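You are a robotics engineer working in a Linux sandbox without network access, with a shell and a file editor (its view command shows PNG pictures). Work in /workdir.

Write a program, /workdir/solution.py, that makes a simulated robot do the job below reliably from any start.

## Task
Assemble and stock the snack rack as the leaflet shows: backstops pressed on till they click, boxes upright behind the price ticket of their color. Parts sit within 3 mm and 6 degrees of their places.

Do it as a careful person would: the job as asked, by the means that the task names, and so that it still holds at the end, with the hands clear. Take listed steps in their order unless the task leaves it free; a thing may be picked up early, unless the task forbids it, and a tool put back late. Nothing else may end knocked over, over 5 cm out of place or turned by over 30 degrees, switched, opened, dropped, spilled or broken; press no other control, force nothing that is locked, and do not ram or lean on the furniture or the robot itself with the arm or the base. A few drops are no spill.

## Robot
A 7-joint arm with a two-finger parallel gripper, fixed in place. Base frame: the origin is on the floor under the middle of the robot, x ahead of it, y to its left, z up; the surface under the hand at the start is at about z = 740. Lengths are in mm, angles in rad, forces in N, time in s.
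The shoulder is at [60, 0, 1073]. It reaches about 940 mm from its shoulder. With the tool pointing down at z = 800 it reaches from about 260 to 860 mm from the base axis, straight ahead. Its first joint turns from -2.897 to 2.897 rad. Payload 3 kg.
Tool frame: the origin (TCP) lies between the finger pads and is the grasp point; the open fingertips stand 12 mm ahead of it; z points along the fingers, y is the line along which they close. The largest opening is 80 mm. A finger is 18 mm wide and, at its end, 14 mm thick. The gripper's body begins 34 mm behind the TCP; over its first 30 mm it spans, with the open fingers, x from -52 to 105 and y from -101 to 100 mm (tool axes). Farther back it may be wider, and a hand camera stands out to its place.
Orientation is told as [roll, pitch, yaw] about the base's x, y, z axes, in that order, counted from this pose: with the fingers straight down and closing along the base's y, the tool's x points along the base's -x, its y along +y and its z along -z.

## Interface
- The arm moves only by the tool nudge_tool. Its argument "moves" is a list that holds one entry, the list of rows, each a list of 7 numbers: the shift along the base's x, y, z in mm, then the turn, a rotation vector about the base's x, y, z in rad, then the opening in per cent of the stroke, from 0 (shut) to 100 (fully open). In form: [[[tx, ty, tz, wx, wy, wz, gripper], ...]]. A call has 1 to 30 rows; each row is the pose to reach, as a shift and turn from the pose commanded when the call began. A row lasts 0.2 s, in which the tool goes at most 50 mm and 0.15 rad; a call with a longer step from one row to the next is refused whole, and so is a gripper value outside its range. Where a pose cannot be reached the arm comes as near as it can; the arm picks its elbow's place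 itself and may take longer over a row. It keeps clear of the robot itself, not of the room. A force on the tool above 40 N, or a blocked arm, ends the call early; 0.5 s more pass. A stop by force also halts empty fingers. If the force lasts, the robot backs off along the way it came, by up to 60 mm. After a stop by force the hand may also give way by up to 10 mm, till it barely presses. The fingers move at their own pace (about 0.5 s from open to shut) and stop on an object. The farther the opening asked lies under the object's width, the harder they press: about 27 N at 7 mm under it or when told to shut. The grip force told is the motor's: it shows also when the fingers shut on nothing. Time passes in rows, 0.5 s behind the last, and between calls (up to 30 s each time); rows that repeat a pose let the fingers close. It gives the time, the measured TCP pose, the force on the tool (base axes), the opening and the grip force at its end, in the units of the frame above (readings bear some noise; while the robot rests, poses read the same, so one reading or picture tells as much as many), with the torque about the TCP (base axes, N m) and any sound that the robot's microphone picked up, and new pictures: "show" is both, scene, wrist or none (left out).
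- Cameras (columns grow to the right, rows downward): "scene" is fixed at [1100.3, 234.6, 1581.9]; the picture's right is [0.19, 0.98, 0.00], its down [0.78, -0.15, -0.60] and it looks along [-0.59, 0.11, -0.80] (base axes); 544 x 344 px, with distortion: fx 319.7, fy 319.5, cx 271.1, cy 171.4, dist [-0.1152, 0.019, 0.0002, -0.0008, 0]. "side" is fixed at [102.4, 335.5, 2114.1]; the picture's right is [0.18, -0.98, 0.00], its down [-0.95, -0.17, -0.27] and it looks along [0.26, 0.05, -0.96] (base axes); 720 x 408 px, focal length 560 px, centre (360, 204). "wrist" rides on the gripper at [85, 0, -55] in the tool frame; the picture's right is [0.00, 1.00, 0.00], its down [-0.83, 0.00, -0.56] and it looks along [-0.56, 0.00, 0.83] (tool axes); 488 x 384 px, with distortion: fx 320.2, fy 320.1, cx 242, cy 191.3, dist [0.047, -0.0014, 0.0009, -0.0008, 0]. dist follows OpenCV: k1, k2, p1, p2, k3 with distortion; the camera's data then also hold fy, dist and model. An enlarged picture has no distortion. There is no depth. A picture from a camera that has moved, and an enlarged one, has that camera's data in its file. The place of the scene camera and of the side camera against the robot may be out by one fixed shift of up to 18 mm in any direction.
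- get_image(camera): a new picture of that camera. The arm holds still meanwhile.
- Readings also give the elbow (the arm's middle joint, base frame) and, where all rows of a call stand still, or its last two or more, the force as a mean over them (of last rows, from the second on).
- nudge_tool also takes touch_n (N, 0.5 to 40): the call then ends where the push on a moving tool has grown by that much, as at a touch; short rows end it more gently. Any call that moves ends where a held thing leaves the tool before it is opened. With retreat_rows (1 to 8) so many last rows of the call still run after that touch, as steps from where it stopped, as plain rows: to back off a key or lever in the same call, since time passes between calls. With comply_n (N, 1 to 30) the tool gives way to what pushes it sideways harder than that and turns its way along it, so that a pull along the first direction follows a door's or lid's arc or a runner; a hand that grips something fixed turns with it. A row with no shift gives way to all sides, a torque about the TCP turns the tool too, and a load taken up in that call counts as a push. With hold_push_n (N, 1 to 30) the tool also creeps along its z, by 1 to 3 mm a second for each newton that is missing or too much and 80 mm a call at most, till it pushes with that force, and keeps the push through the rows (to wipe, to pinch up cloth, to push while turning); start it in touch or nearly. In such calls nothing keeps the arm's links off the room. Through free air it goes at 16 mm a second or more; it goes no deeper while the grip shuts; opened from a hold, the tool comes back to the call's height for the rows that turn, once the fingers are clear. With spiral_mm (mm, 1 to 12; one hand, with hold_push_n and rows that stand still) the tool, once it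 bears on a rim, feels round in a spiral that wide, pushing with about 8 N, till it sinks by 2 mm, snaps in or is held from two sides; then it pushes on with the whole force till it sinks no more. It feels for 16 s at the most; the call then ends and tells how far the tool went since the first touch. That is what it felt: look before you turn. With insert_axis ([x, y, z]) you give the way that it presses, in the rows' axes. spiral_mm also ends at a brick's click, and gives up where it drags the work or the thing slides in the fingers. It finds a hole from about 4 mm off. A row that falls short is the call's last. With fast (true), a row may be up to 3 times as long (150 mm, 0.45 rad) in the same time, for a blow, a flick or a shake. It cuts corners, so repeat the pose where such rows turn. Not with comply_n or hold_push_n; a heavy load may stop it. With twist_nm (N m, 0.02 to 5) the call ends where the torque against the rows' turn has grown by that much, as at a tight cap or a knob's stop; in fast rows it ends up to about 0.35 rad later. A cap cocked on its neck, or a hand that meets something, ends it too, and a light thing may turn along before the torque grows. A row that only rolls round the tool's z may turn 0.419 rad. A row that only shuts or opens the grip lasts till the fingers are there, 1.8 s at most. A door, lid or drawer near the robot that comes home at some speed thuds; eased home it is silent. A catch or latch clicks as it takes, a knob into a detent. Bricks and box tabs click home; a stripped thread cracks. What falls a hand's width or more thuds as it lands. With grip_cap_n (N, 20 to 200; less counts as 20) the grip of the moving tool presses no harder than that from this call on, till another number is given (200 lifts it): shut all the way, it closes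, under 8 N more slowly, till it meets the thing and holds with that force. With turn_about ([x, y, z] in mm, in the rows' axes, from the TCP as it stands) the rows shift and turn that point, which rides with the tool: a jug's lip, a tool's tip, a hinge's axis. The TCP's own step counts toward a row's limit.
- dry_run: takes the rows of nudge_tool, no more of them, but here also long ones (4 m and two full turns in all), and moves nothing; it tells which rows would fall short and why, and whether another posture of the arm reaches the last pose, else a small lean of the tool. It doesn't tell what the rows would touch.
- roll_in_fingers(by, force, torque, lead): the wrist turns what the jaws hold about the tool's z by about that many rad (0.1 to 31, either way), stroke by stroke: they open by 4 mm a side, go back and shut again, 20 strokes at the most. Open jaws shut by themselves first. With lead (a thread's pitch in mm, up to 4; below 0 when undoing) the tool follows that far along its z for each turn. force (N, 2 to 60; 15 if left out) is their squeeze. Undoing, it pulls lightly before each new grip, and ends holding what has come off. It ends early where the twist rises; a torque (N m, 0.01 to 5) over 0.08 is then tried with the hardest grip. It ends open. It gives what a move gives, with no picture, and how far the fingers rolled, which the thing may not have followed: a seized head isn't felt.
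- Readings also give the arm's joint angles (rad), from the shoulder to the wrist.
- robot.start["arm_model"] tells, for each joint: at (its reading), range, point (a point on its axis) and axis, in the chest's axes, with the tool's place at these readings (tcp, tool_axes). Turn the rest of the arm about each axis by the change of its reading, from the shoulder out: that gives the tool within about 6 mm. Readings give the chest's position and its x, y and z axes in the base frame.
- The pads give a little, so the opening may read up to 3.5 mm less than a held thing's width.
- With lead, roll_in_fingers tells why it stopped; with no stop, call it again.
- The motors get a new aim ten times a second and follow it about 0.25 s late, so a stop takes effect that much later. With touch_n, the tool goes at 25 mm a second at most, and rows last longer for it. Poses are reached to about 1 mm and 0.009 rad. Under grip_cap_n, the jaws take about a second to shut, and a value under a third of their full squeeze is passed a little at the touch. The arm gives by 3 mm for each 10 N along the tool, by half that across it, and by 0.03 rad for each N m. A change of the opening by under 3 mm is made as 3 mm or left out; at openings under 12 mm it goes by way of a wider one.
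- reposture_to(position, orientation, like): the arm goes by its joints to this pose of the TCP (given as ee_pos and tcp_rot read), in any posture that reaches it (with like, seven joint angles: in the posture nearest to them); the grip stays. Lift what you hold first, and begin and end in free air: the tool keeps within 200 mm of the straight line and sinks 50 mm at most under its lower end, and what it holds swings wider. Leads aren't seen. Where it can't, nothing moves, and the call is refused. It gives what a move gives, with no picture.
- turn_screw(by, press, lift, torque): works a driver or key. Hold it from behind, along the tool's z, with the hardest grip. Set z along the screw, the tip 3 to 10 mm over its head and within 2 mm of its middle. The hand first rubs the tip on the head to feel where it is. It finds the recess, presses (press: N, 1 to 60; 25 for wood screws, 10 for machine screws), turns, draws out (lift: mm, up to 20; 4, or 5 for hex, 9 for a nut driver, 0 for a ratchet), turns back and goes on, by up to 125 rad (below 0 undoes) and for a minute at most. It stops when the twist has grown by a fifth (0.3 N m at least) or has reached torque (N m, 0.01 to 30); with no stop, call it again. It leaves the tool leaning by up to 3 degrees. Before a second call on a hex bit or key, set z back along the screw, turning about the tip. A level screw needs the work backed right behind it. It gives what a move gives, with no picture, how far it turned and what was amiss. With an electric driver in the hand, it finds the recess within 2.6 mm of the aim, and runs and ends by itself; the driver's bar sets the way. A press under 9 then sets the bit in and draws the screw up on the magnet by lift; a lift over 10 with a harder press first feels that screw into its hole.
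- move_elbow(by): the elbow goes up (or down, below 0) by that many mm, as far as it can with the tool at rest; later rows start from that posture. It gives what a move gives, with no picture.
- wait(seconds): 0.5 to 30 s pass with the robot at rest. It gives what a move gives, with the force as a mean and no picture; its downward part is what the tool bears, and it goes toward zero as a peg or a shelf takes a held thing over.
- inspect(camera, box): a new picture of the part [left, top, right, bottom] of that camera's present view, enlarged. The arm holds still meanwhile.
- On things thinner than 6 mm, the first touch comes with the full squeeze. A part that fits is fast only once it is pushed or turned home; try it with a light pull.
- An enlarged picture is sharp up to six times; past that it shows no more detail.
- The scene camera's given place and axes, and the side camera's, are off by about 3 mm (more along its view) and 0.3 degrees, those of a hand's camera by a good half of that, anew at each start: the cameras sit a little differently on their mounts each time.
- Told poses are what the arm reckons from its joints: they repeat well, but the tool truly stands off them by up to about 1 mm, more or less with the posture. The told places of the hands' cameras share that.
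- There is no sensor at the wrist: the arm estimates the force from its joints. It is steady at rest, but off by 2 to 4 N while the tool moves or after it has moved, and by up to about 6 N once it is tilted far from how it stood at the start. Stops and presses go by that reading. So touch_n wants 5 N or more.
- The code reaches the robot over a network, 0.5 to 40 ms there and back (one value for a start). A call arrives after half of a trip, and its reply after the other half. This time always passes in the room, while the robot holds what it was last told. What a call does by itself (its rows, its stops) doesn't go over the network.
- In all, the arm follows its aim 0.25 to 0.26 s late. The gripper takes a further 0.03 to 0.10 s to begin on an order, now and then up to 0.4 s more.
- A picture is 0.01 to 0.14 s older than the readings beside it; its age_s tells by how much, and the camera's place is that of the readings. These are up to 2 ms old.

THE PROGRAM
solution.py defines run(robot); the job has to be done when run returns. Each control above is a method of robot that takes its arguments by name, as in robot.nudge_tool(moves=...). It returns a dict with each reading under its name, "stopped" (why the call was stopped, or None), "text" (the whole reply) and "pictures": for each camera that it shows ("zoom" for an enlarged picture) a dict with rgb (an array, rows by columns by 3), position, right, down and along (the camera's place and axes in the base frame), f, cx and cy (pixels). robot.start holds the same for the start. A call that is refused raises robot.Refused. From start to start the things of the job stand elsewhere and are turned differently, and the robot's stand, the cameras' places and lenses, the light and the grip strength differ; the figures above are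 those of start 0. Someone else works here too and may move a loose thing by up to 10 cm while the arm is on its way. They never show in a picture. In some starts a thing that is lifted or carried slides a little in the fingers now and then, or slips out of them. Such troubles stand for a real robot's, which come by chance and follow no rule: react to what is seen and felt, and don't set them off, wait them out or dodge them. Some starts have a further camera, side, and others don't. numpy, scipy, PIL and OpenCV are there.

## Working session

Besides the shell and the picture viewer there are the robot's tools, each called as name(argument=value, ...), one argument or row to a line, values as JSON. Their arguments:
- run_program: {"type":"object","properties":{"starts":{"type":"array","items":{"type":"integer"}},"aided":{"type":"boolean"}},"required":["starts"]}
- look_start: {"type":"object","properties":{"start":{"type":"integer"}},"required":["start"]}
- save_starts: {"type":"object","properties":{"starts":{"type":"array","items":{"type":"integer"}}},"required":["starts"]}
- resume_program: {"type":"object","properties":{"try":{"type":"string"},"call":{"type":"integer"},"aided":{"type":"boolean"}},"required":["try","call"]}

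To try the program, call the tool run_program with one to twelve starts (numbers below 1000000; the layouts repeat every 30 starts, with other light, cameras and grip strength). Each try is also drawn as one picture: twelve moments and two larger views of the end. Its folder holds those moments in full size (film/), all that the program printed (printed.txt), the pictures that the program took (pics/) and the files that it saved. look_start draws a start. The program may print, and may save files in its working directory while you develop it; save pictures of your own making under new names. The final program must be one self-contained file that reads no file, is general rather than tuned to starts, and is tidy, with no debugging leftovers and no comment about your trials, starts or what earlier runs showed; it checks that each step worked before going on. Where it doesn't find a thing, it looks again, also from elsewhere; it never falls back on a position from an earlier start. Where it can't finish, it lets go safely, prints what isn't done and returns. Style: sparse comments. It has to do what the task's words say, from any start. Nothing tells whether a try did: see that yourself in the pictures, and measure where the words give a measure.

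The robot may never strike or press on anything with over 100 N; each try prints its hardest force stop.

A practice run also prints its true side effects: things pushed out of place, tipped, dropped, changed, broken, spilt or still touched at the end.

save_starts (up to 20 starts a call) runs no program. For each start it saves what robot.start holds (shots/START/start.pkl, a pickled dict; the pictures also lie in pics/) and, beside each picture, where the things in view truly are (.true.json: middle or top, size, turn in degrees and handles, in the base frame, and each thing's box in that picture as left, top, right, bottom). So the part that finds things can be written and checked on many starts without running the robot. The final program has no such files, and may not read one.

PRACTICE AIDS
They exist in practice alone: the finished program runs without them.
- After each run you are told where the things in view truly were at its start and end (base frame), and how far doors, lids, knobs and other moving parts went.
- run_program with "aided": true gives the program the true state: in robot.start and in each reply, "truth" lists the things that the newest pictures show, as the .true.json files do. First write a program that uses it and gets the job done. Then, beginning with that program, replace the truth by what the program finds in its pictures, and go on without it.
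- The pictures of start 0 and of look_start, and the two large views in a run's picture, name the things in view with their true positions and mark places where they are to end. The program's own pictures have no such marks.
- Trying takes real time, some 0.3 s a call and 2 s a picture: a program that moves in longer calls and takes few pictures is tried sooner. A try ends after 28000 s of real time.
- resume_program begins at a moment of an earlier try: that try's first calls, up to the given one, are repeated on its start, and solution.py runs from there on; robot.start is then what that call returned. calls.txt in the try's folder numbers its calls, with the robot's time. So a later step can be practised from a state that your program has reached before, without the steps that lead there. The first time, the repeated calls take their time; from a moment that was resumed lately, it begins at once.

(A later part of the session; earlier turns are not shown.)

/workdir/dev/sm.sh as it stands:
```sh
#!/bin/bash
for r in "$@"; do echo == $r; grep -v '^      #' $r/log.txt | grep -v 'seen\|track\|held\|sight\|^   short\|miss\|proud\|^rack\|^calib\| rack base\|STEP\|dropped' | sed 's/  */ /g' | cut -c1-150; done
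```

```bash
cd /workdir; bash dev/sm.sh runs/024_* | grep -v 'at ledge [0-9-]* [0-9]\{2,\}' | sed 's/\([0-9]\.[0-9][0-9]\)[0-9]*/\1/g' | grep -v '^tray 0.[6-9]'
```

```text
== runs/024_start100
 fallen? 0.81 backstop [387.1 451.4 775.8] yaw -43.4 tilt 0.1
 fallen? 0.39 almonds [386.6 680.3 813.8] yaw -115.5 tilt 89.2
real 572 cpu 59
== runs/024_start101
real 469 cpu 23
== runs/024_start102
real 556 cpu 53
== runs/024_start103
real 470 cpu 23
== runs/024_start104
real 550 cpu 53
== runs/024_start105
TROUBLE it does not go into its place
AGAIN do it does not go into its place
 fallen? 0.76 blue price [760.8 -2.9 759.3] yaw -39.8 tilt 2.1
real 620 cpu 56
== runs/024_start106
real 555 cpu 54
== runs/024_start107
 fallen? 0.81 backstop [607.8 444.5 774.1] yaw -129.2 tilt 72.3
 ledge 0.30 200.0 274.69
 fallen? 0.78 backstop [607.7 444.4 774.4] yaw -128.8 tilt 71.1
 rescue grip 33.5 51.5 [ 0.05 20.07 9.84] [-0.26 0.2 -0.95] short -3.6
 fallen? 0.87 backstop [249. 470.5 752.8] yaw -46.0 tilt 89.6
 at ledge -1 -22 -0.01
RESCUE it is not in the fingers
 fallen? 0.85 backstop [266.9 511.6 752.4] yaw -45.3 tilt 91.2
 rescue grip 33.5 51.5 [-0.01 10.49 7.03] [ 0.02 0.01 -1. ] short -4.2
 fallen? 0.87 backstop [248.8 470. 752.9] yaw -45.7 tilt 92.0
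 at ledge -1 -22 -0.01
 fallen? 0.78 almonds [377.1 760.2 793. ] yaw -45.0 tilt 0.4
real 775 cpu 83
== runs/024_start108
 fallen? 0.77 backstop [369.1 529.3 775.5] yaw -52.7 tilt 0.3
 fallen? 0.84 backstop [369.4 529.3 774.4] yaw -52.0 tilt 0.2
TROUBLE it does not go into its place
AGAIN do it does not go into its place
 fallen? 0.72 backstop [229.5 638.4 761.4] yaw -46.8 tilt 79.0
 ledge 0.33 200.0 282.20
 fallen? 0.72 backstop [229.3 638.3 761.8] yaw -46.8 tilt 78.7
 rescue grip 33.5 51.5 [-0.12 19.41 8.52] [-0.14 -0.13 -0.98] short -4.2
 fallen? 0.88 backstop [249. 471.4 751.8] yaw -44.6 tilt 90.4
 at ledge 0 -23 0.01
TROUBLE it does not click
 fallen? 0.44 backstop [557.4 545.4 767.9] yaw 40.6 tilt 88.3
AGAIN do it does not click
 fallen? 0.34 backstop [556.5 544.8 766.7] yaw -125.3 tilt 91.5
 fallen? 0.34 backstop [551.5 536.7 751.4] yaw 150.8 tilt 90.5
 fallen? 0.78 backstop [369.2 529.5 775.1] yaw -53.1 tilt 0.4
 fallen? 0.36 backstop [557.4 545.4 767.4] yaw 125.2 tilt 89.8
 fallen? 0.83 backstop [369.1 529.2 774.9] yaw -52.3 tilt 0.2
 fallen? 0.40 backstop [557.5 545.7 768.5] yaw -126.9 tilt 90.7
 fallen? 0.35 backstop [551.5 536.8 751.2] yaw -176.1 tilt 91.9
 fallen? 0.36 backstop [557.5 546.3 752.4] yaw -50.6 tilt 90.7
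 fallen? 0.39 backstop [557.6 546.3 755.7] yaw -46.1 tilt 90.3
 fallen? 0.84 backstop [277.8 499.3 771.9] yaw -45.3 tilt 0.3
 fallen? 0.39 backstop [557.3 545.3 768.5] yaw 34.7 tilt 88.5
 fallen? 0.77 backstop [369. 529.3 776.1] yaw -53.0 tilt 0.2
 fallen? 0.40 backstop [557.5 545.7 768.3] yaw -142.2 tilt 90.6
 fallen? 0.37 backstop [550.8 537.7 751.5] yaw -107.2 tilt 90.9
 fallen? 0.25 backstop [588.2 548.1 766.8] yaw -136.6 tilt 89.7
 fallen? 0.41 backstop [557.3 545.3 768.9] yaw 83.4 tilt 88.9
 fallen? 0.45 backstop [557.4 545.6 768.8] yaw -137.5 tilt 90.3
 fallen? 0.83 backstop [277.9 499.2 771.9] yaw -45.0 tilt 0.2
 fallen? 0.26 backstop [548.6 537.5 760.1] yaw -114.8 tilt 94.2
 fallen? 0.85 backstop [368.9 529.4 776.4] yaw -52.1 tilt 0.2
 fallen? 0.27 backstop [547.3 538.5 760.8] yaw -119.4 tilt 94.9
 fallen? 0.83 backstop [369.1 529.4 775.1] yaw -52.1 tilt 0.1
 fallen? 0.28 backstop [556.9 546.8 761.3] yaw -139.1 tilt 91.9
 fallen? 0.27 backstop [560.7 553.9 756.2] yaw 97.2 tilt 27.7
 fallen? 0.33 backstop [551.7 536.5 753.2] yaw -179.7 tilt 92.7
 fallen? 0.79 backstop [368.8 529.7 775.6] yaw -52.7 tilt 0.3
 fallen? 0.42 backstop [557.4 545.6 768.1] yaw -132.5 tilt 90.2
 fallen? 0.84 backstop [369.1 529.3 774.8] yaw -52.1 tilt 0.1
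 fallen? 0.39 backstop [557.8 547.1 752.2] yaw -55.5 tilt 91.1
 fallen? 0.26 backstop [548.1 538.4 760.2] yaw -146.1 tilt 94.0
 fallen? 0.39 backstop [557.3 545.6 768.6] yaw -146.6 tilt 90.3
 fallen? 0.39 backstop [557.5 546.1 755.1] yaw -47.4 tilt 90.3
 fallen? 0.82 backstop [278. 499.3 772. ] yaw -44.9 tilt 0.2
AGAIN do it could not be made out
 fallen? 0.38 backstop [557.6 545.5 768.3] yaw -130.0 tilt 90.4
 fallen? 0.79 backstop [369. 529.2 776.6] yaw -53.0 tilt 0.4
 fallen? 0.42 backstop [557.5 545.4 767.7] yaw 81.6 tilt 89.1
 fallen? 0.82 backstop [369.2 529.3 775.6] yaw -52.2 tilt 0.0
 fallen? 0.39 backstop [557.2 546.4 753.1] yaw -50.0 tilt 90.6
 fallen? 0.33 backstop [550.4 538. 752.6] yaw -75.8 tilt 92.7
 fallen? 0.34 backstop [557.1 546.5 752.7] yaw -51.2 tilt 90.8
 fallen? 0.40 backstop [557.7 546.4 756.3] yaw -60.6 tilt 91.2
 fallen? 0.82 backstop [277.8 499.2 772. ] yaw -45.2 tilt 0.2
 fallen? 0.26 backstop [556.9 546.6 761.5] yaw 175.8 tilt 90.6
 fallen? 0.35 backstop [557.3 545.4 765. ] yaw 90.8 tilt 88.5
 fallen? 0.28 backstop [588.4 548.6 767.8] yaw -142.3 tilt 90.4
 fallen? 0.36 backstop [551. 537.8 751.9] yaw -137.1 tilt 91.7
 fallen? 0.35 backstop [557.5 546.8 752.8] yaw -55.3 tilt 91.1
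TROUBLE it does not click
 fallen? 0.53 backstop [553.2 546.9 768. ] yaw -99.3 tilt 90.2
AGAIN do it does not click
 fallen? 0.77 backstop [369. 529.2 776.6] yaw -52.6 tilt 0.3
 fallen? 0.82 backstop [369.2 529.1 775.3] yaw -52.2 tilt 0.2
 fallen? 0.51 backstop [552.8 546.6 768.3] yaw 32.7 tilt 88.9
 fallen? 0.77 backstop [369. 529.3 775.5] yaw -52.3 tilt 0.2
 fallen? 0.83 backstop [369.1 529.3 775.4] yaw -51.8 tilt 0.4
 fallen? 0.51 backstop [552.7 546.6 768.8] yaw 42.0 tilt 88.0
 fallen? 0.84 backstop [367.2 529.7 776.3] yaw -47.6 tilt 0.2
 fallen? 0.47 backstop [553. 547.1 768.6] yaw -131.9 tilt 92.3
 fallen? 0.46 backstop [552.9 546.6 768. ] yaw 41.2 tilt 87.6
 fallen? 0.78 backstop [367.6 529.9 776.4] yaw -48.5 tilt 0.3
 fallen? 0.45 backstop [552.6 546.7 768.6] yaw 40.9 tilt 87.3
 fallen? 0.84 backstop [367.4 529.9 775.1] yaw -47.4 tilt 0.3
 fallen? 0.48 backstop [552.8 546.6 768.3] yaw 45.2 tilt 87.3
 fallen? 0.46 backstop [552.7 546.4 768.7] yaw 48.2 tilt 86.1
 fallen? 0.47 backstop [552.7 546.6 768.2] yaw 47.4 tilt 87.0
 fallen? 0.85 backstop [365.6 529.3 776.2] yaw -43.8 tilt 0.3
 fallen? 0.46 backstop [552.7 546.5 768.4] yaw 47.2 tilt 87.0
 fallen? 0.80 backstop [365.5 529.5 776. ] yaw -44.2 tilt 0.2
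 fallen? 0.45 backstop [552.9 546.8 768.2] yaw 48.5 tilt 86.1
 fallen? 0.43 backstop [552.7 546.8 768.2] yaw 43.0 tilt 86.9
 fallen? 0.48 backstop [552.7 546.7 768.4] yaw 47.6 tilt 86.8
 fallen? 0.45 backstop [552.5 546.6 768.3] yaw 44.4 tilt 87.2
 fallen? 0.47 backstop [552.5 546.7 768.5] yaw 46.0 tilt 87.0
 fallen? 0.80 backstop [365.5 529.2 776.6] yaw -44.5 tilt 0.2
 fallen? 0.47 backstop [552.7 547. 767.7] yaw 49.0 tilt 86.7
 fallen? 0.47 backstop [552.6 546.5 768.7] yaw 46.2 tilt 86.5
 fallen? 0.41 backstop [553. 547. 768.9] yaw -134.2 tilt 91.8
 fallen? 0.46 backstop [552.6 546.7 768. ] yaw 44.7 tilt 87.1
 fallen? 0.34 backstop [543.1 540.2 758.4] yaw -105.7 tilt 98.2
 fallen? 0.81 backstop [365.5 529.3 776.1] yaw -44.2 tilt 0.2
 fallen? 0.46 backstop [553.1 546.9 768.2] yaw -137.3 tilt 91.6
 fallen? 0.45 backstop [552.5 546.7 768.5] yaw 45.9 tilt 86.2
 fallen? 0.48 backstop [552.5 546.6 768.3] yaw 45.0 tilt 87.2
 fallen? 0.32 backstop [544.8 539.1 752.4] yaw -52.4 tilt 90.7
 fallen? 0.45 backstop [553.1 546.8 767.6] yaw 41.9 tilt 87.9
 fallen? 0.33 backstop [639.7 515.2 774.8] yaw 29.3 tilt 91.3
 fallen? 0.83 backstop [666.2 518.7 783.4] yaw -49.2 tilt 0.2
 fallen? 0.32 backstop [545.3 538.1 751.7] yaw 157.5 tilt 90.1
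 fallen? 0.46 backstop [553.4 547. 767.5] yaw -142.9 tilt 91.2
 fallen? 0.87 backstop [666.1 518.6 783.7] yaw -49.2 tilt 0.1
AGAIN do it was not found
 fallen? 0.47 backstop [552.6 546.7 768.4] yaw 48.9 tilt 86.4
 fallen? 0.46 backstop [552.8 546.7 768.2] yaw 37.1 tilt 87.4
 fallen? 0.87 backstop [666.3 518.7 783.4] yaw -49.2 tilt 0.1
 fallen? 0.50 backstop [552.9 546.7 767.8] yaw 47.0 tilt 87.5
 fallen? 0.84 backstop [666.4 518.8 783.4] yaw -49.3 tilt 0.1
 fallen? 0.85 backstop [666.3 518.8 783.3] yaw -48.9 tilt 0.1
AGAIN do it was not found
 fallen? 0.46 backstop [552.9 546.7 768.3] yaw 46.3 tilt 87.5
 fallen? 0.50 backstop [552.6 546.4 768.3] yaw 45.4 tilt 86.8
 fallen? 0.86 backstop [666.2 518.6 783.8] yaw -49.2 tilt 0.0
 fallen? 0.85 backstop [666.2 519. 783.1] yaw -49.1 tilt 0.1
AGAIN do it was not found
 fallen? 0.45 backstop [552.8 546.5 768.6] yaw 47.6 tilt 87.3
 fallen? 0.32 backstop [643.1 516.3 768.1] yaw 20.7 tilt 91.6
 fallen? 0.87 backstop [666.5 518.8 783.5] yaw -49.2 tilt 0.1
 fallen? 0.45 backstop [553. 546.7 768.8] yaw -131.4 tilt 91.9
 fallen? 0.46 backstop [552.6 546.7 768. ] yaw 45.0 tilt 86.9
 fallen? 0.86 backstop [666.2 518.8 783.5] yaw -49.3 tilt 0.2
AGAIN do it was not found
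 fallen? 0.45 backstop [552.8 546.7 768.3] yaw 43.8 tilt 87.8
 fallen? 0.49 backstop [552.8 546.5 769.1] yaw 48.4 tilt 87.0
 fallen? 0.83 backstop [666.4 518.6 783.4] yaw -49.5 tilt 0.2
 fallen? 0.47 backstop [552.6 546.6 768.6] yaw 44.9 tilt 86.3
 fallen? 0.46 backstop [552.7 546.7 768.5] yaw 47.3 tilt 86.6
 fallen? 0.85 backstop [666.1 518.9 783.5] yaw -49.1 tilt 0.1
AGAIN do it was not found
 fallen? 0.46 backstop [552.9 546.8 768. ] yaw 47.5 tilt 87.4
 fallen? 0.35 backstop [545.6 537.7 751.6] yaw 174.1 tilt 90.5
 fallen? 0.86 backstop [666.1 518.8 783.5] yaw -49.3 tilt 0.2
 fallen? 0.44 backstop [553.2 547. 767.5] yaw -118.4 tilt 90.7
 fallen? 0.47 backstop [552.7 546.6 768.2] yaw 47.2 tilt 86.5
 fallen? 0.86 backstop [666.3 518.8 783.5] yaw -49.2 tilt 0.1
AGAIN do it was not found
 fallen? 0.47 backstop [552.9 546.7 767.9] yaw 48.4 tilt 87.7
 fallen? 0.37 backstop [545.1 539.7 752.6] yaw -66.4 tilt 91.9
 fallen? 0.86 backstop [666.3 519. 783.3] yaw -49.2 tilt 0.1
 fallen? 0.53 backstop [552.7 546.8 768.5] yaw 26.5 tilt 88.9
 fallen? 0.87 backstop [666.1 518.7 783.8] yaw -49.1 tilt 0.0
 fallen? 0.86 backstop [666.3 519. 783.1] yaw -49.2 tilt 0.1
AGAIN do it was not found
 fallen? 0.45 backstop [553.1 547.2 767.7] yaw -131.2 tilt 91.3
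 fallen? 0.46 backstop [552.6 546.6 768.6] yaw 48.1 tilt 86.9
 fallen? 0.87 backstop [666. 518.7 784. ] yaw -49.2 tilt 0.2
 fallen? 0.33 backstop [544.8 538.9 752.3] yaw -59.5 tilt 90.9
 fallen? 0.47 backstop [552.7 546.6 768.8] yaw 44.9 tilt 86.1
 fallen? 0.87 backstop [666.1 518.7 783.8] yaw -49.3 tilt 0.1
AGAIN do it was not found
 fallen? 0.49 backstop [552.5 546.5 768.5] yaw 49.0 tilt 86.5
 fallen? 0.48 backstop [553. 547.1 768.4] yaw -132.0 tilt 91.4
 fallen? 0.84 backstop [666. 518.8 783.8] yaw -49.2 tilt 0.1
 fallen? 0.47 backstop [552.6 546.5 768.8] yaw 45.5 tilt 86.2
 fallen? 0.47 backstop [552.9 546.9 767.5] yaw 47.2 tilt 87.4
 fallen? 0.85 backstop [666.1 518.7 783.6] yaw -49.2 tilt 0.1
AGAIN do it was not found
 fallen? 0.46 backstop [552.8 546.8 768.3] yaw 49.3 tilt 86.8
 fallen? 0.46 backstop [553. 547.1 768.4] yaw -140.9 tilt 91.4
 fallen? 0.86 backstop [666.3 518.9 783.7] yaw -49.1 tilt 0.0
 fallen? 0.47 backstop [552.6 546.8 768. ] yaw 46.3 tilt 87.0
 fallen? 0.46 backstop [552.4 546.6 768.1] yaw 47.4 tilt 87.4
 fallen? 0.83 backstop [666.2 519. 783.1] yaw -48.9 tilt 0.2
AGAIN do it was not found
 fallen? 0.44 backstop [552.5 546.4 768.7] yaw 43.7 tilt 87.0
 fallen? 0.47 backstop [552.6 546.6 768.3] yaw 49.6 tilt 86.2
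 fallen? 0.86 backstop [666.1 519. 783.2] yaw -49.1 tilt 0.1
 fallen? 0.48 backstop [552.5 546.4 768.5] yaw 49.8 tilt 86.6
 fallen? 0.34 backstop [553.1 547.9 766.7] yaw -134.4 tilt 93.3
 fallen? 0.86 backstop [666. 518.7 783.6] yaw -49.0 tilt 0.0
AGAIN do it was not found
 fallen? 0.45 backstop [553.2 547.2 767.1] yaw -141.8 tilt 91.5
 fallen? 0.46 backstop [553. 547.3 767.9] yaw -137.0 tilt 91.2
 fallen? 0.85 backstop [665.9 518.9 783.6] yaw -49.1 tilt 0.0
 fallen? 0.45 backstop [552.4 546.4 768.8] yaw 43.0 tilt 86.2
 fallen? 0.46 backstop [552. 546.6 768.8] yaw 46.1 tilt 86.3
 fallen? 0.86 backstop [666. 518.9 783.5] yaw -49.1 tilt 0.2
AGAIN do it was not found
 fallen? 0.45 backstop [552.3 546.4 768.7] yaw 50.0 tilt 86.9
 fallen? 0.49 backstop [552.5 546.4 768.5] yaw 45.7 tilt 86.8
 fallen? 0.72 backstop [666. 518.9 774.2] yaw -49.2 tilt 0.1
 fallen? 0.47 backstop [552.7 546.7 768.1] yaw 46.8 tilt 86.9
 fallen? 0.46 backstop [552.6 546.6 768.6] yaw 45.9 tilt 86.5
 fallen? 0.86 backstop [666.2 518.7 783.3] yaw -49.1 tilt 0.1
AGAIN do it was not found
 fallen? 0.47 backstop [552.5 546.6 768.1] yaw 48.9 tilt 87.3
 fallen? 0.47 backstop [552.6 546.5 768. ] yaw 48.8 tilt 86.6
 fallen? 0.86 backstop [666.1 518.8 783.6] yaw -49.2 tilt 0.1
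 fallen? 0.48 backstop [552.4 546.9 768.1] yaw 44.0 tilt 86.5
 fallen? 0.46 backstop [552.6 546.7 768.2] yaw 47.5 tilt 86.7
 fallen? 0.86 backstop [666. 518.6 783.4] yaw -49.3 tilt 0.2
AGAIN do it was not found
 fallen? 0.44 backstop [552.3 546.6 768.5] yaw 43.8 tilt 86.7
 fallen? 0.46 backstop [552.5 546.8 767.7] yaw 43.3 tilt 86.8
 fallen? 0.84 backstop [666. 518.7 783.5] yaw -49.3 tilt 0.2
 fallen? 0.48 backstop [552.8 546.7 767.9] yaw 48.3 tilt 87.1
 fallen? 0.47 backstop [553. 547. 767.9] yaw -136.4 tilt 91.0
 fallen? 0.85 backstop [666. 518.9 783.5] yaw -49.1 tilt 0.1
AGAIN do it was not found
 fallen? 0.48 backstop [552.5 546.6 768. ] yaw 43.0 tilt 87.2
 fallen? 0.48 backstop [552.4 546.5 768.7] yaw 46.8 tilt 86.0
 fallen? 0.84 backstop [665.9 519. 783.3] yaw -49.2 tilt 0.1
 fallen? 0.48 backstop [552.6 546.4 768.4] yaw 40.4 tilt 86.2
 fallen? 0.47 backstop [552.6 546.8 767.9] yaw 44.0 tilt 86.8
 fallen? 0.87 backstop [666.1 518.8 783.5] yaw -49.3 tilt 0.1
AGAIN do it was not found
 fallen? 0.45 backstop [552.8 546.7 768. ] yaw 41.3 tilt 87.3
 fallen? 0.30 backstop [640.5 515.9 771.1] yaw 39.8 tilt 90.2
 fallen? 0.83 backstop [665.9 518.8 783.7] yaw -49.3 tilt 0.1
 fallen? 0.48 backstop [552.5 546.6 768.4] yaw 37.5 tilt 86.5
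 fallen? 0.47 backstop [552.4 546.4 768.9] yaw 46.0 tilt 86.3
 fallen? 0.87 backstop [666. 518.6 783.5] yaw -49.2 tilt 0.1
AGAIN do it was not found
 fallen? 0.47 backstop [553.2 547.1 767.7] yaw -138.0 tilt 91.7
 fallen? 0.48 backstop [552.5 546.5 768.6] yaw 45.2 tilt 86.8
 fallen? 0.84 backstop [666. 518.9 783.4] yaw -49.4 tilt 0.2
 fallen? 0.44 backstop [552.5 546.7 768.2] yaw 45.8 tilt 87.0
 fallen? 0.45 backstop [553.2 547.1 767.6] yaw -139.1 tilt 91.5
 fallen? 0.86 backstop [666. 518.8 783.1] yaw -48.9 tilt 0.1
AGAIN do it was not found
 fallen? 0.49 backstop [552.5 546.7 768.3] yaw 47.3 tilt 86.7
 fallen? 0.47 backstop [552.5 546.5 768.4] yaw 44.5 tilt 86.2
 fallen? 0.84 backstop [666.2 518.9 783.2] yaw -49.5 tilt 0.2
 fallen? 0.48 backstop [552.5 546.6 768.3] yaw 48.2 tilt 86.7
 fallen? 0.46 backstop [553.1 547.2 767.9] yaw -133.3 tilt 91.3
 fallen? 0.86 backstop [665.9 518.8 783.5] yaw -49.3 tilt 0.1
AGAIN do it was not found
 fallen? 0.41 backstop [553. 547.3 767.7] yaw -136.6 tilt 91.8
 fallen? 0.47 backstop [552.3 546.4 768.8] yaw 48.9 tilt 85.9
 fallen? 0.84 backstop [666.2 518.9 783.2] yaw -49.3 tilt 0.1
 fallen? 0.47 backstop [552.5 546.7 768. ] yaw 42.1 tilt 87.3
 fallen? 0.46 backstop [552.6 546.7 768.1] yaw 45.9 tilt 85.8
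 fallen? 0.87 backstop [666.2 518.9 783.1] yaw -49.4 tilt 0.1
AGAIN do it was not found
 fallen? 0.46 backstop [552.6 546.7 767.9] yaw 46.7 tilt 87.5
 fallen? 0.45 backstop [552.4 546.4 768.5] yaw 45.6 tilt 86.6
 fallen? 0.86 backstop [666.1 518.9 783.2] yaw -49.2 tilt 0.0
 fallen? 0.45 backstop [552.7 546.7 768.3] yaw 43.4 tilt 87.6
 fallen? 0.48 backstop [552.5 546.5 768.6] yaw 43.5 tilt 86.6
 fallen? 0.85 backstop [666. 519. 783.] yaw -49.0 tilt 0.2
AGAIN do it was not found
 fallen? 0.47 backstop [552.9 547. 767.8] yaw -139.0 tilt 91.4
 fallen? 0.47 backstop [553. 547.3 768.1] yaw -130.1 tilt 91.4
 fallen? 0.84 backstop [666. 519. 783.2] yaw -49.3 tilt 0.1
 fallen? 0.49 backstop [552.3 546.5 768.8] yaw 41.7 tilt 87.0
 fallen? 0.47 backstop [552.3 546.5 768.1] yaw 47.7 tilt 86.1
 fallen? 0.86 backstop [666.1 519.1 783. ] yaw -49.0 tilt 0.2
AGAIN do it was not found
real 3501 cpu 521
== runs/024_start109
AGAIN do it could not be made out
real 560 cpu 54
```

```bash
cd /workdir; ls runs | tail -15; ls runs/024_start108 | head; wc -l dev/p*.py dev/dbg.py; cat dev/mk.sh dev/sm.sh dev/lg.sh
```

```text
022_start72
022_start82
023_start67
023_start70
023_start82
024_start100
024_start101
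024_start102
024_start103
024_start104
024_start105
024_start106
024_start107
024_start108
024_start109
cal.pkl
calls.txt
film
film.png
log.pkl
log.txt
pics
printed.txt
solution.py
tr.pkl
   415 dev/p1.py
    50 dev/p2.py
    73 dev/p2b.py
   170 dev/p3.py
   757 dev/p4.py
   494 dev/p4_before_recovery.py
    39 dev/dbg.py
  1998 total
#!/bin/bash
cd /workdir/dev
if [ "$1" = final ]; then cat p1.py p2.py p2b.py p3.py p4.py | grep -v '# DBG' > ../solution.py; else cat p1.py p2.py p2b.py p3.py p4.py dbg.py > ../solution.py; fi
python3 -c "import ast;ast.parse(open('../solution.py').read())"; wc -l ../solution.py
#!/bin/bash
for r in "$@"; do echo == $r; grep -v '^      #' $r/log.txt | grep -v 'seen\|track\|held\|sight\|^   short\|miss\|proud\|^rack\|^calib\| rack base\|STEP\|dropped' | sed 's/  */ /g' | cut -c1-150; done
#!/bin/bash
# lg.sh run from to
awk -v a="#$2" -v b="#$3" '$1==a{p=1} $1==b{exit} p' runs/$1/log.txt | sed -e 's/: the force on the tool changed.*//' -e 's/; the comm.*//' -e 's/  */ /g' -e "s/{'touch_n': \([0-9]*\)}/T\1/" -e 's/t=[0-9]* //' -e 's/, / /g'| cut -c1-150
```

```bash
cd /workdir; cat dev/p3.py
```

```text
# ---------------------------------------------------------------- the arm

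STROKE = 80
FINGERTIP = 12.5
ARM_SPAN = 698
MOUNT = Pose((85, 0, -55), rot(-.597 * Y) @ rot(np.pi / 2 * Z))
# Points under the hand and its camera, and on a finger from its pad outward.
PALM = np.array([(x, y, -34 if x < 45 else -48) for x in range(-52, 106, 4) for y in range(-100, 101, 4)
                 if x < 45 or abs(y) < 50], float)
FINGER = np.array([(x, y, z) for x in np.linspace(-9, 9, 5) for z in (FINGERTIP, 5, -5, -15, -25)
                   for y in np.linspace(0, 18.2 - .35 * z, 7)])


def hand(yaw, pitch=0.0):
    """Fingers down and the camera facing along yaw; pitch swings the fingertips that way."""
    return rot(yaw * Z) @ rot(-pitch * Y) @ np.diag([-1., 1, -1])


def room(points, bodies):
    """About the least distance from the points to the bodies."""
    return min((shape.solids[..., :3] @ pose.inv()(points).T - shape.solids[..., 3:]).max(1).min()
               for shape, pose in bodies)


def has_room(tool, opening, bodies, floor):
    jaws = tool(np.vstack([(FINGER + opening / 2 * Y) * (1, side, 1) for side in (-1, 1)]))
    return jaws[:, 2].min() > floor - .5 and room(jaws, bodies) > 0 and room(tool(PALM), bodies) > 3


class Trouble(Exception):
    pass


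class Arm:
    def __init__(self, robot):
        self.robot = robot
        self.shoulder = np.add(robot.start["chest position"], robot.start["arm_model"]["point"][0])
        self.mid_roll = np.mean(robot.start["arm_model"]["range"][-1])
        self.sounds = []
        self.read(robot.start)
        self.aim, self.grip = self.tool, min(self.opening, STROKE)

    def read(self, reply):
        self.tool = Pose(reply["ee_pos"], Rotation.from_euler("xyz", reply["tcp_rot"]).as_matrix() @ hand(0))
        self.opening, self.squeeze = reply["width"], reply["finger_force"]
        self.force = np.array(reply.get("mean force", reply["wrist_force"]), float)
        for line in reply["text"].splitlines():
            if line.startswith("heard:"):
                self.sounds += line.replace(",", " ").split()[1:]

    @property
    def holding(self):
        return self.opening > 1.2 and self.squeeze > 2

    def check_hold(self):
        if not self.holding:
            raise Trouble("it is not in the fingers")

    @property
    def clicked(self):
        return [sound for sound in self.sounds if sound in ("snap", "pop")][-1:] == ["snap"]

    def bearing(self, point):
        return np.arctan2(*(point - self.shoulder)[1::-1])

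    def swivel(self, pose):
        """About how far from the middle of its range the last joint turns for a hand that points down."""
        return wrap(np.arctan2(-pose.R[0, 1], pose.R[1, 1]) - self.bearing(pose.p) + self.mid_roll)

    def stretch(self, pose):
        """The distance from shoulder to wrist that a pose of the tool takes."""
        wrist = pose((0, 0, -207)) - self.shoulder
        along = wrist @ pose.R[:, 2]
        return np.hypot(along, norm(wrist - along * pose.R[:, 2]) - 88)

    def rows(self, poses):
        return [[*(pose.p - self.aim.p).tolist(), *rotvec(pose.R @ self.aim.R.T).tolist(), 100 * self.grip / STROKE]
                for pose in poses]

    def reaches(self, poses):
        return "would fall short" not in self.robot.dry_run(moves=[self.rows(poses)])["text"]

    def move(self, *poses, grip=None, step=45, rest=0, **options):
        """Goes through the poses in straight lines. Gives why it stopped early, or None."""
        self.grip = self.grip if grip is None else float(np.clip(grip, 0, STROKE))
        path = [self.aim]
        for pose in poses or [self.aim]:
            start = path[-1]
            change = np.append(pose.p - start.p, rotvec(pose.R @ start.R.T))
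            count = int(max(norm(change[:3]) / step, norm(change[3:]) / .14)) + 1
            path += [start.nudged(change * (i + 1) / count) for i in range(count)]
        path += path[-1:] * rest
        for first in range(1, len(path), 30):
            start, leg = self.aim, path[first:first + 30]
            reply = self.robot.nudge_tool(moves=[self.rows(leg)], **options)
            self.read(reply)
            stopped, self.aim = reply["stopped"], leg[-1]
            if stopped and "row's line" in stopped:
                way = unit(leg[-1].p - start.p)
                self.aim = Pose(start.p + way * ((self.tool.p - start.p) @ way), leg[-1].R)
            elif stopped or "out of reach" in reply["text"]:
                stopped, self.aim = stopped or "out of reach", self.tool
            if stopped:
                return stopped
        return None

    def go(self, *poses, **options):
        stopped = self.move(*poses, **options)
        if stopped:
            raise Trouble(stopped.split(";")[0])

    def untangle(self):
        """Rises and takes up a plain posture, away from the joints' ends."""
        self.move(self.aim.shifted(max(0, self.shoulder[2] - self.aim.p[2]) * Z))
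        bearing = float(self.bearing(self.tool.p))
        self.read(self.robot.reposture_to(position=self.lookout(bearing).p.tolist(), orientation=[0, 0, bearing],
                                          like=[bearing, -.4, 0, 2.2, 0, 1.4, 0]))
        self.aim = self.tool

    def settle(self, pose, within=.7, turn=.008):
        """Goes to a pose in free air and takes out what the arm misses it by."""
        self.go(pose, step=25)
        for _ in range(3):
            miss = np.append(self.tool.p - pose.p, rotvec(self.tool.R @ pose.R.T))
            if norm(miss[:2]) < within and abs(miss[5]) < turn and norm(miss[3:5]) < .01:
                break
            self.aim = pose.nudged(.65 * miss)
            self.go(pose)

    def feel(self, pose):
        """Goes down to a pose till something holds the tool up. Gives how far over it it ends."""
        short = np.inf
        for limit in (7, 9, 9, 9, 9):
            before, stopped = short, self.move(pose, step=5, touch_n=limit)
            short = self.tool.p[2] - pose.p[2]
            if not stopped or short < 2.5 or short > before - 1:
                break
        return short

    def set_down(self, pose):
        """Like feel, but creeping over the last millimetres and a little beyond."""
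        if self.feel(pose.shifted(4 * Z)) < 2.5:
            self.move(pose.shifted(-4 * Z), step=1.2, touch_n=7)
        return self.tool.p[2] - pose.p[2]

    def ease_in(self, pose):
        """Like feel, but too gently to turn a plate in the fingers, and following a slot's chamfer to the side."""
        heights = [np.inf] * 2
        for _ in range(9):
            stopped = self.move(pose.shifted(-Z), step=.8, touch_n=5.5)
            heights.append(self.tool.p[2] - pose.p[2])
            if not stopped or heights[-1] < 2.5 or heights[-1] > heights[-3] - .5:
                break
            pose = pose.shifted((self.tool.p - pose.p) * LEVEL)
            self.go(pose.shifted((heights[-1] + .5) * Z))
        return heights[-1]

    def lookout(self, bearing):
        return Pose(self.shoulder + rot(bearing * Z) @ (420, 0, 120), hand(bearing))

    def viewpoint(self, target, yaw, distance, pitch=0.0):
        """A pose from which the camera faces the target, looking flatter where the reach asks for it."""
        while True:
            R = hand(yaw, pitch)
            pose = Pose(target - R @ MOUNT(distance * Z), R)
            if self.stretch(pose) < ARM_SPAN or pitch > .5:
                return pose
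            pitch += .05
```

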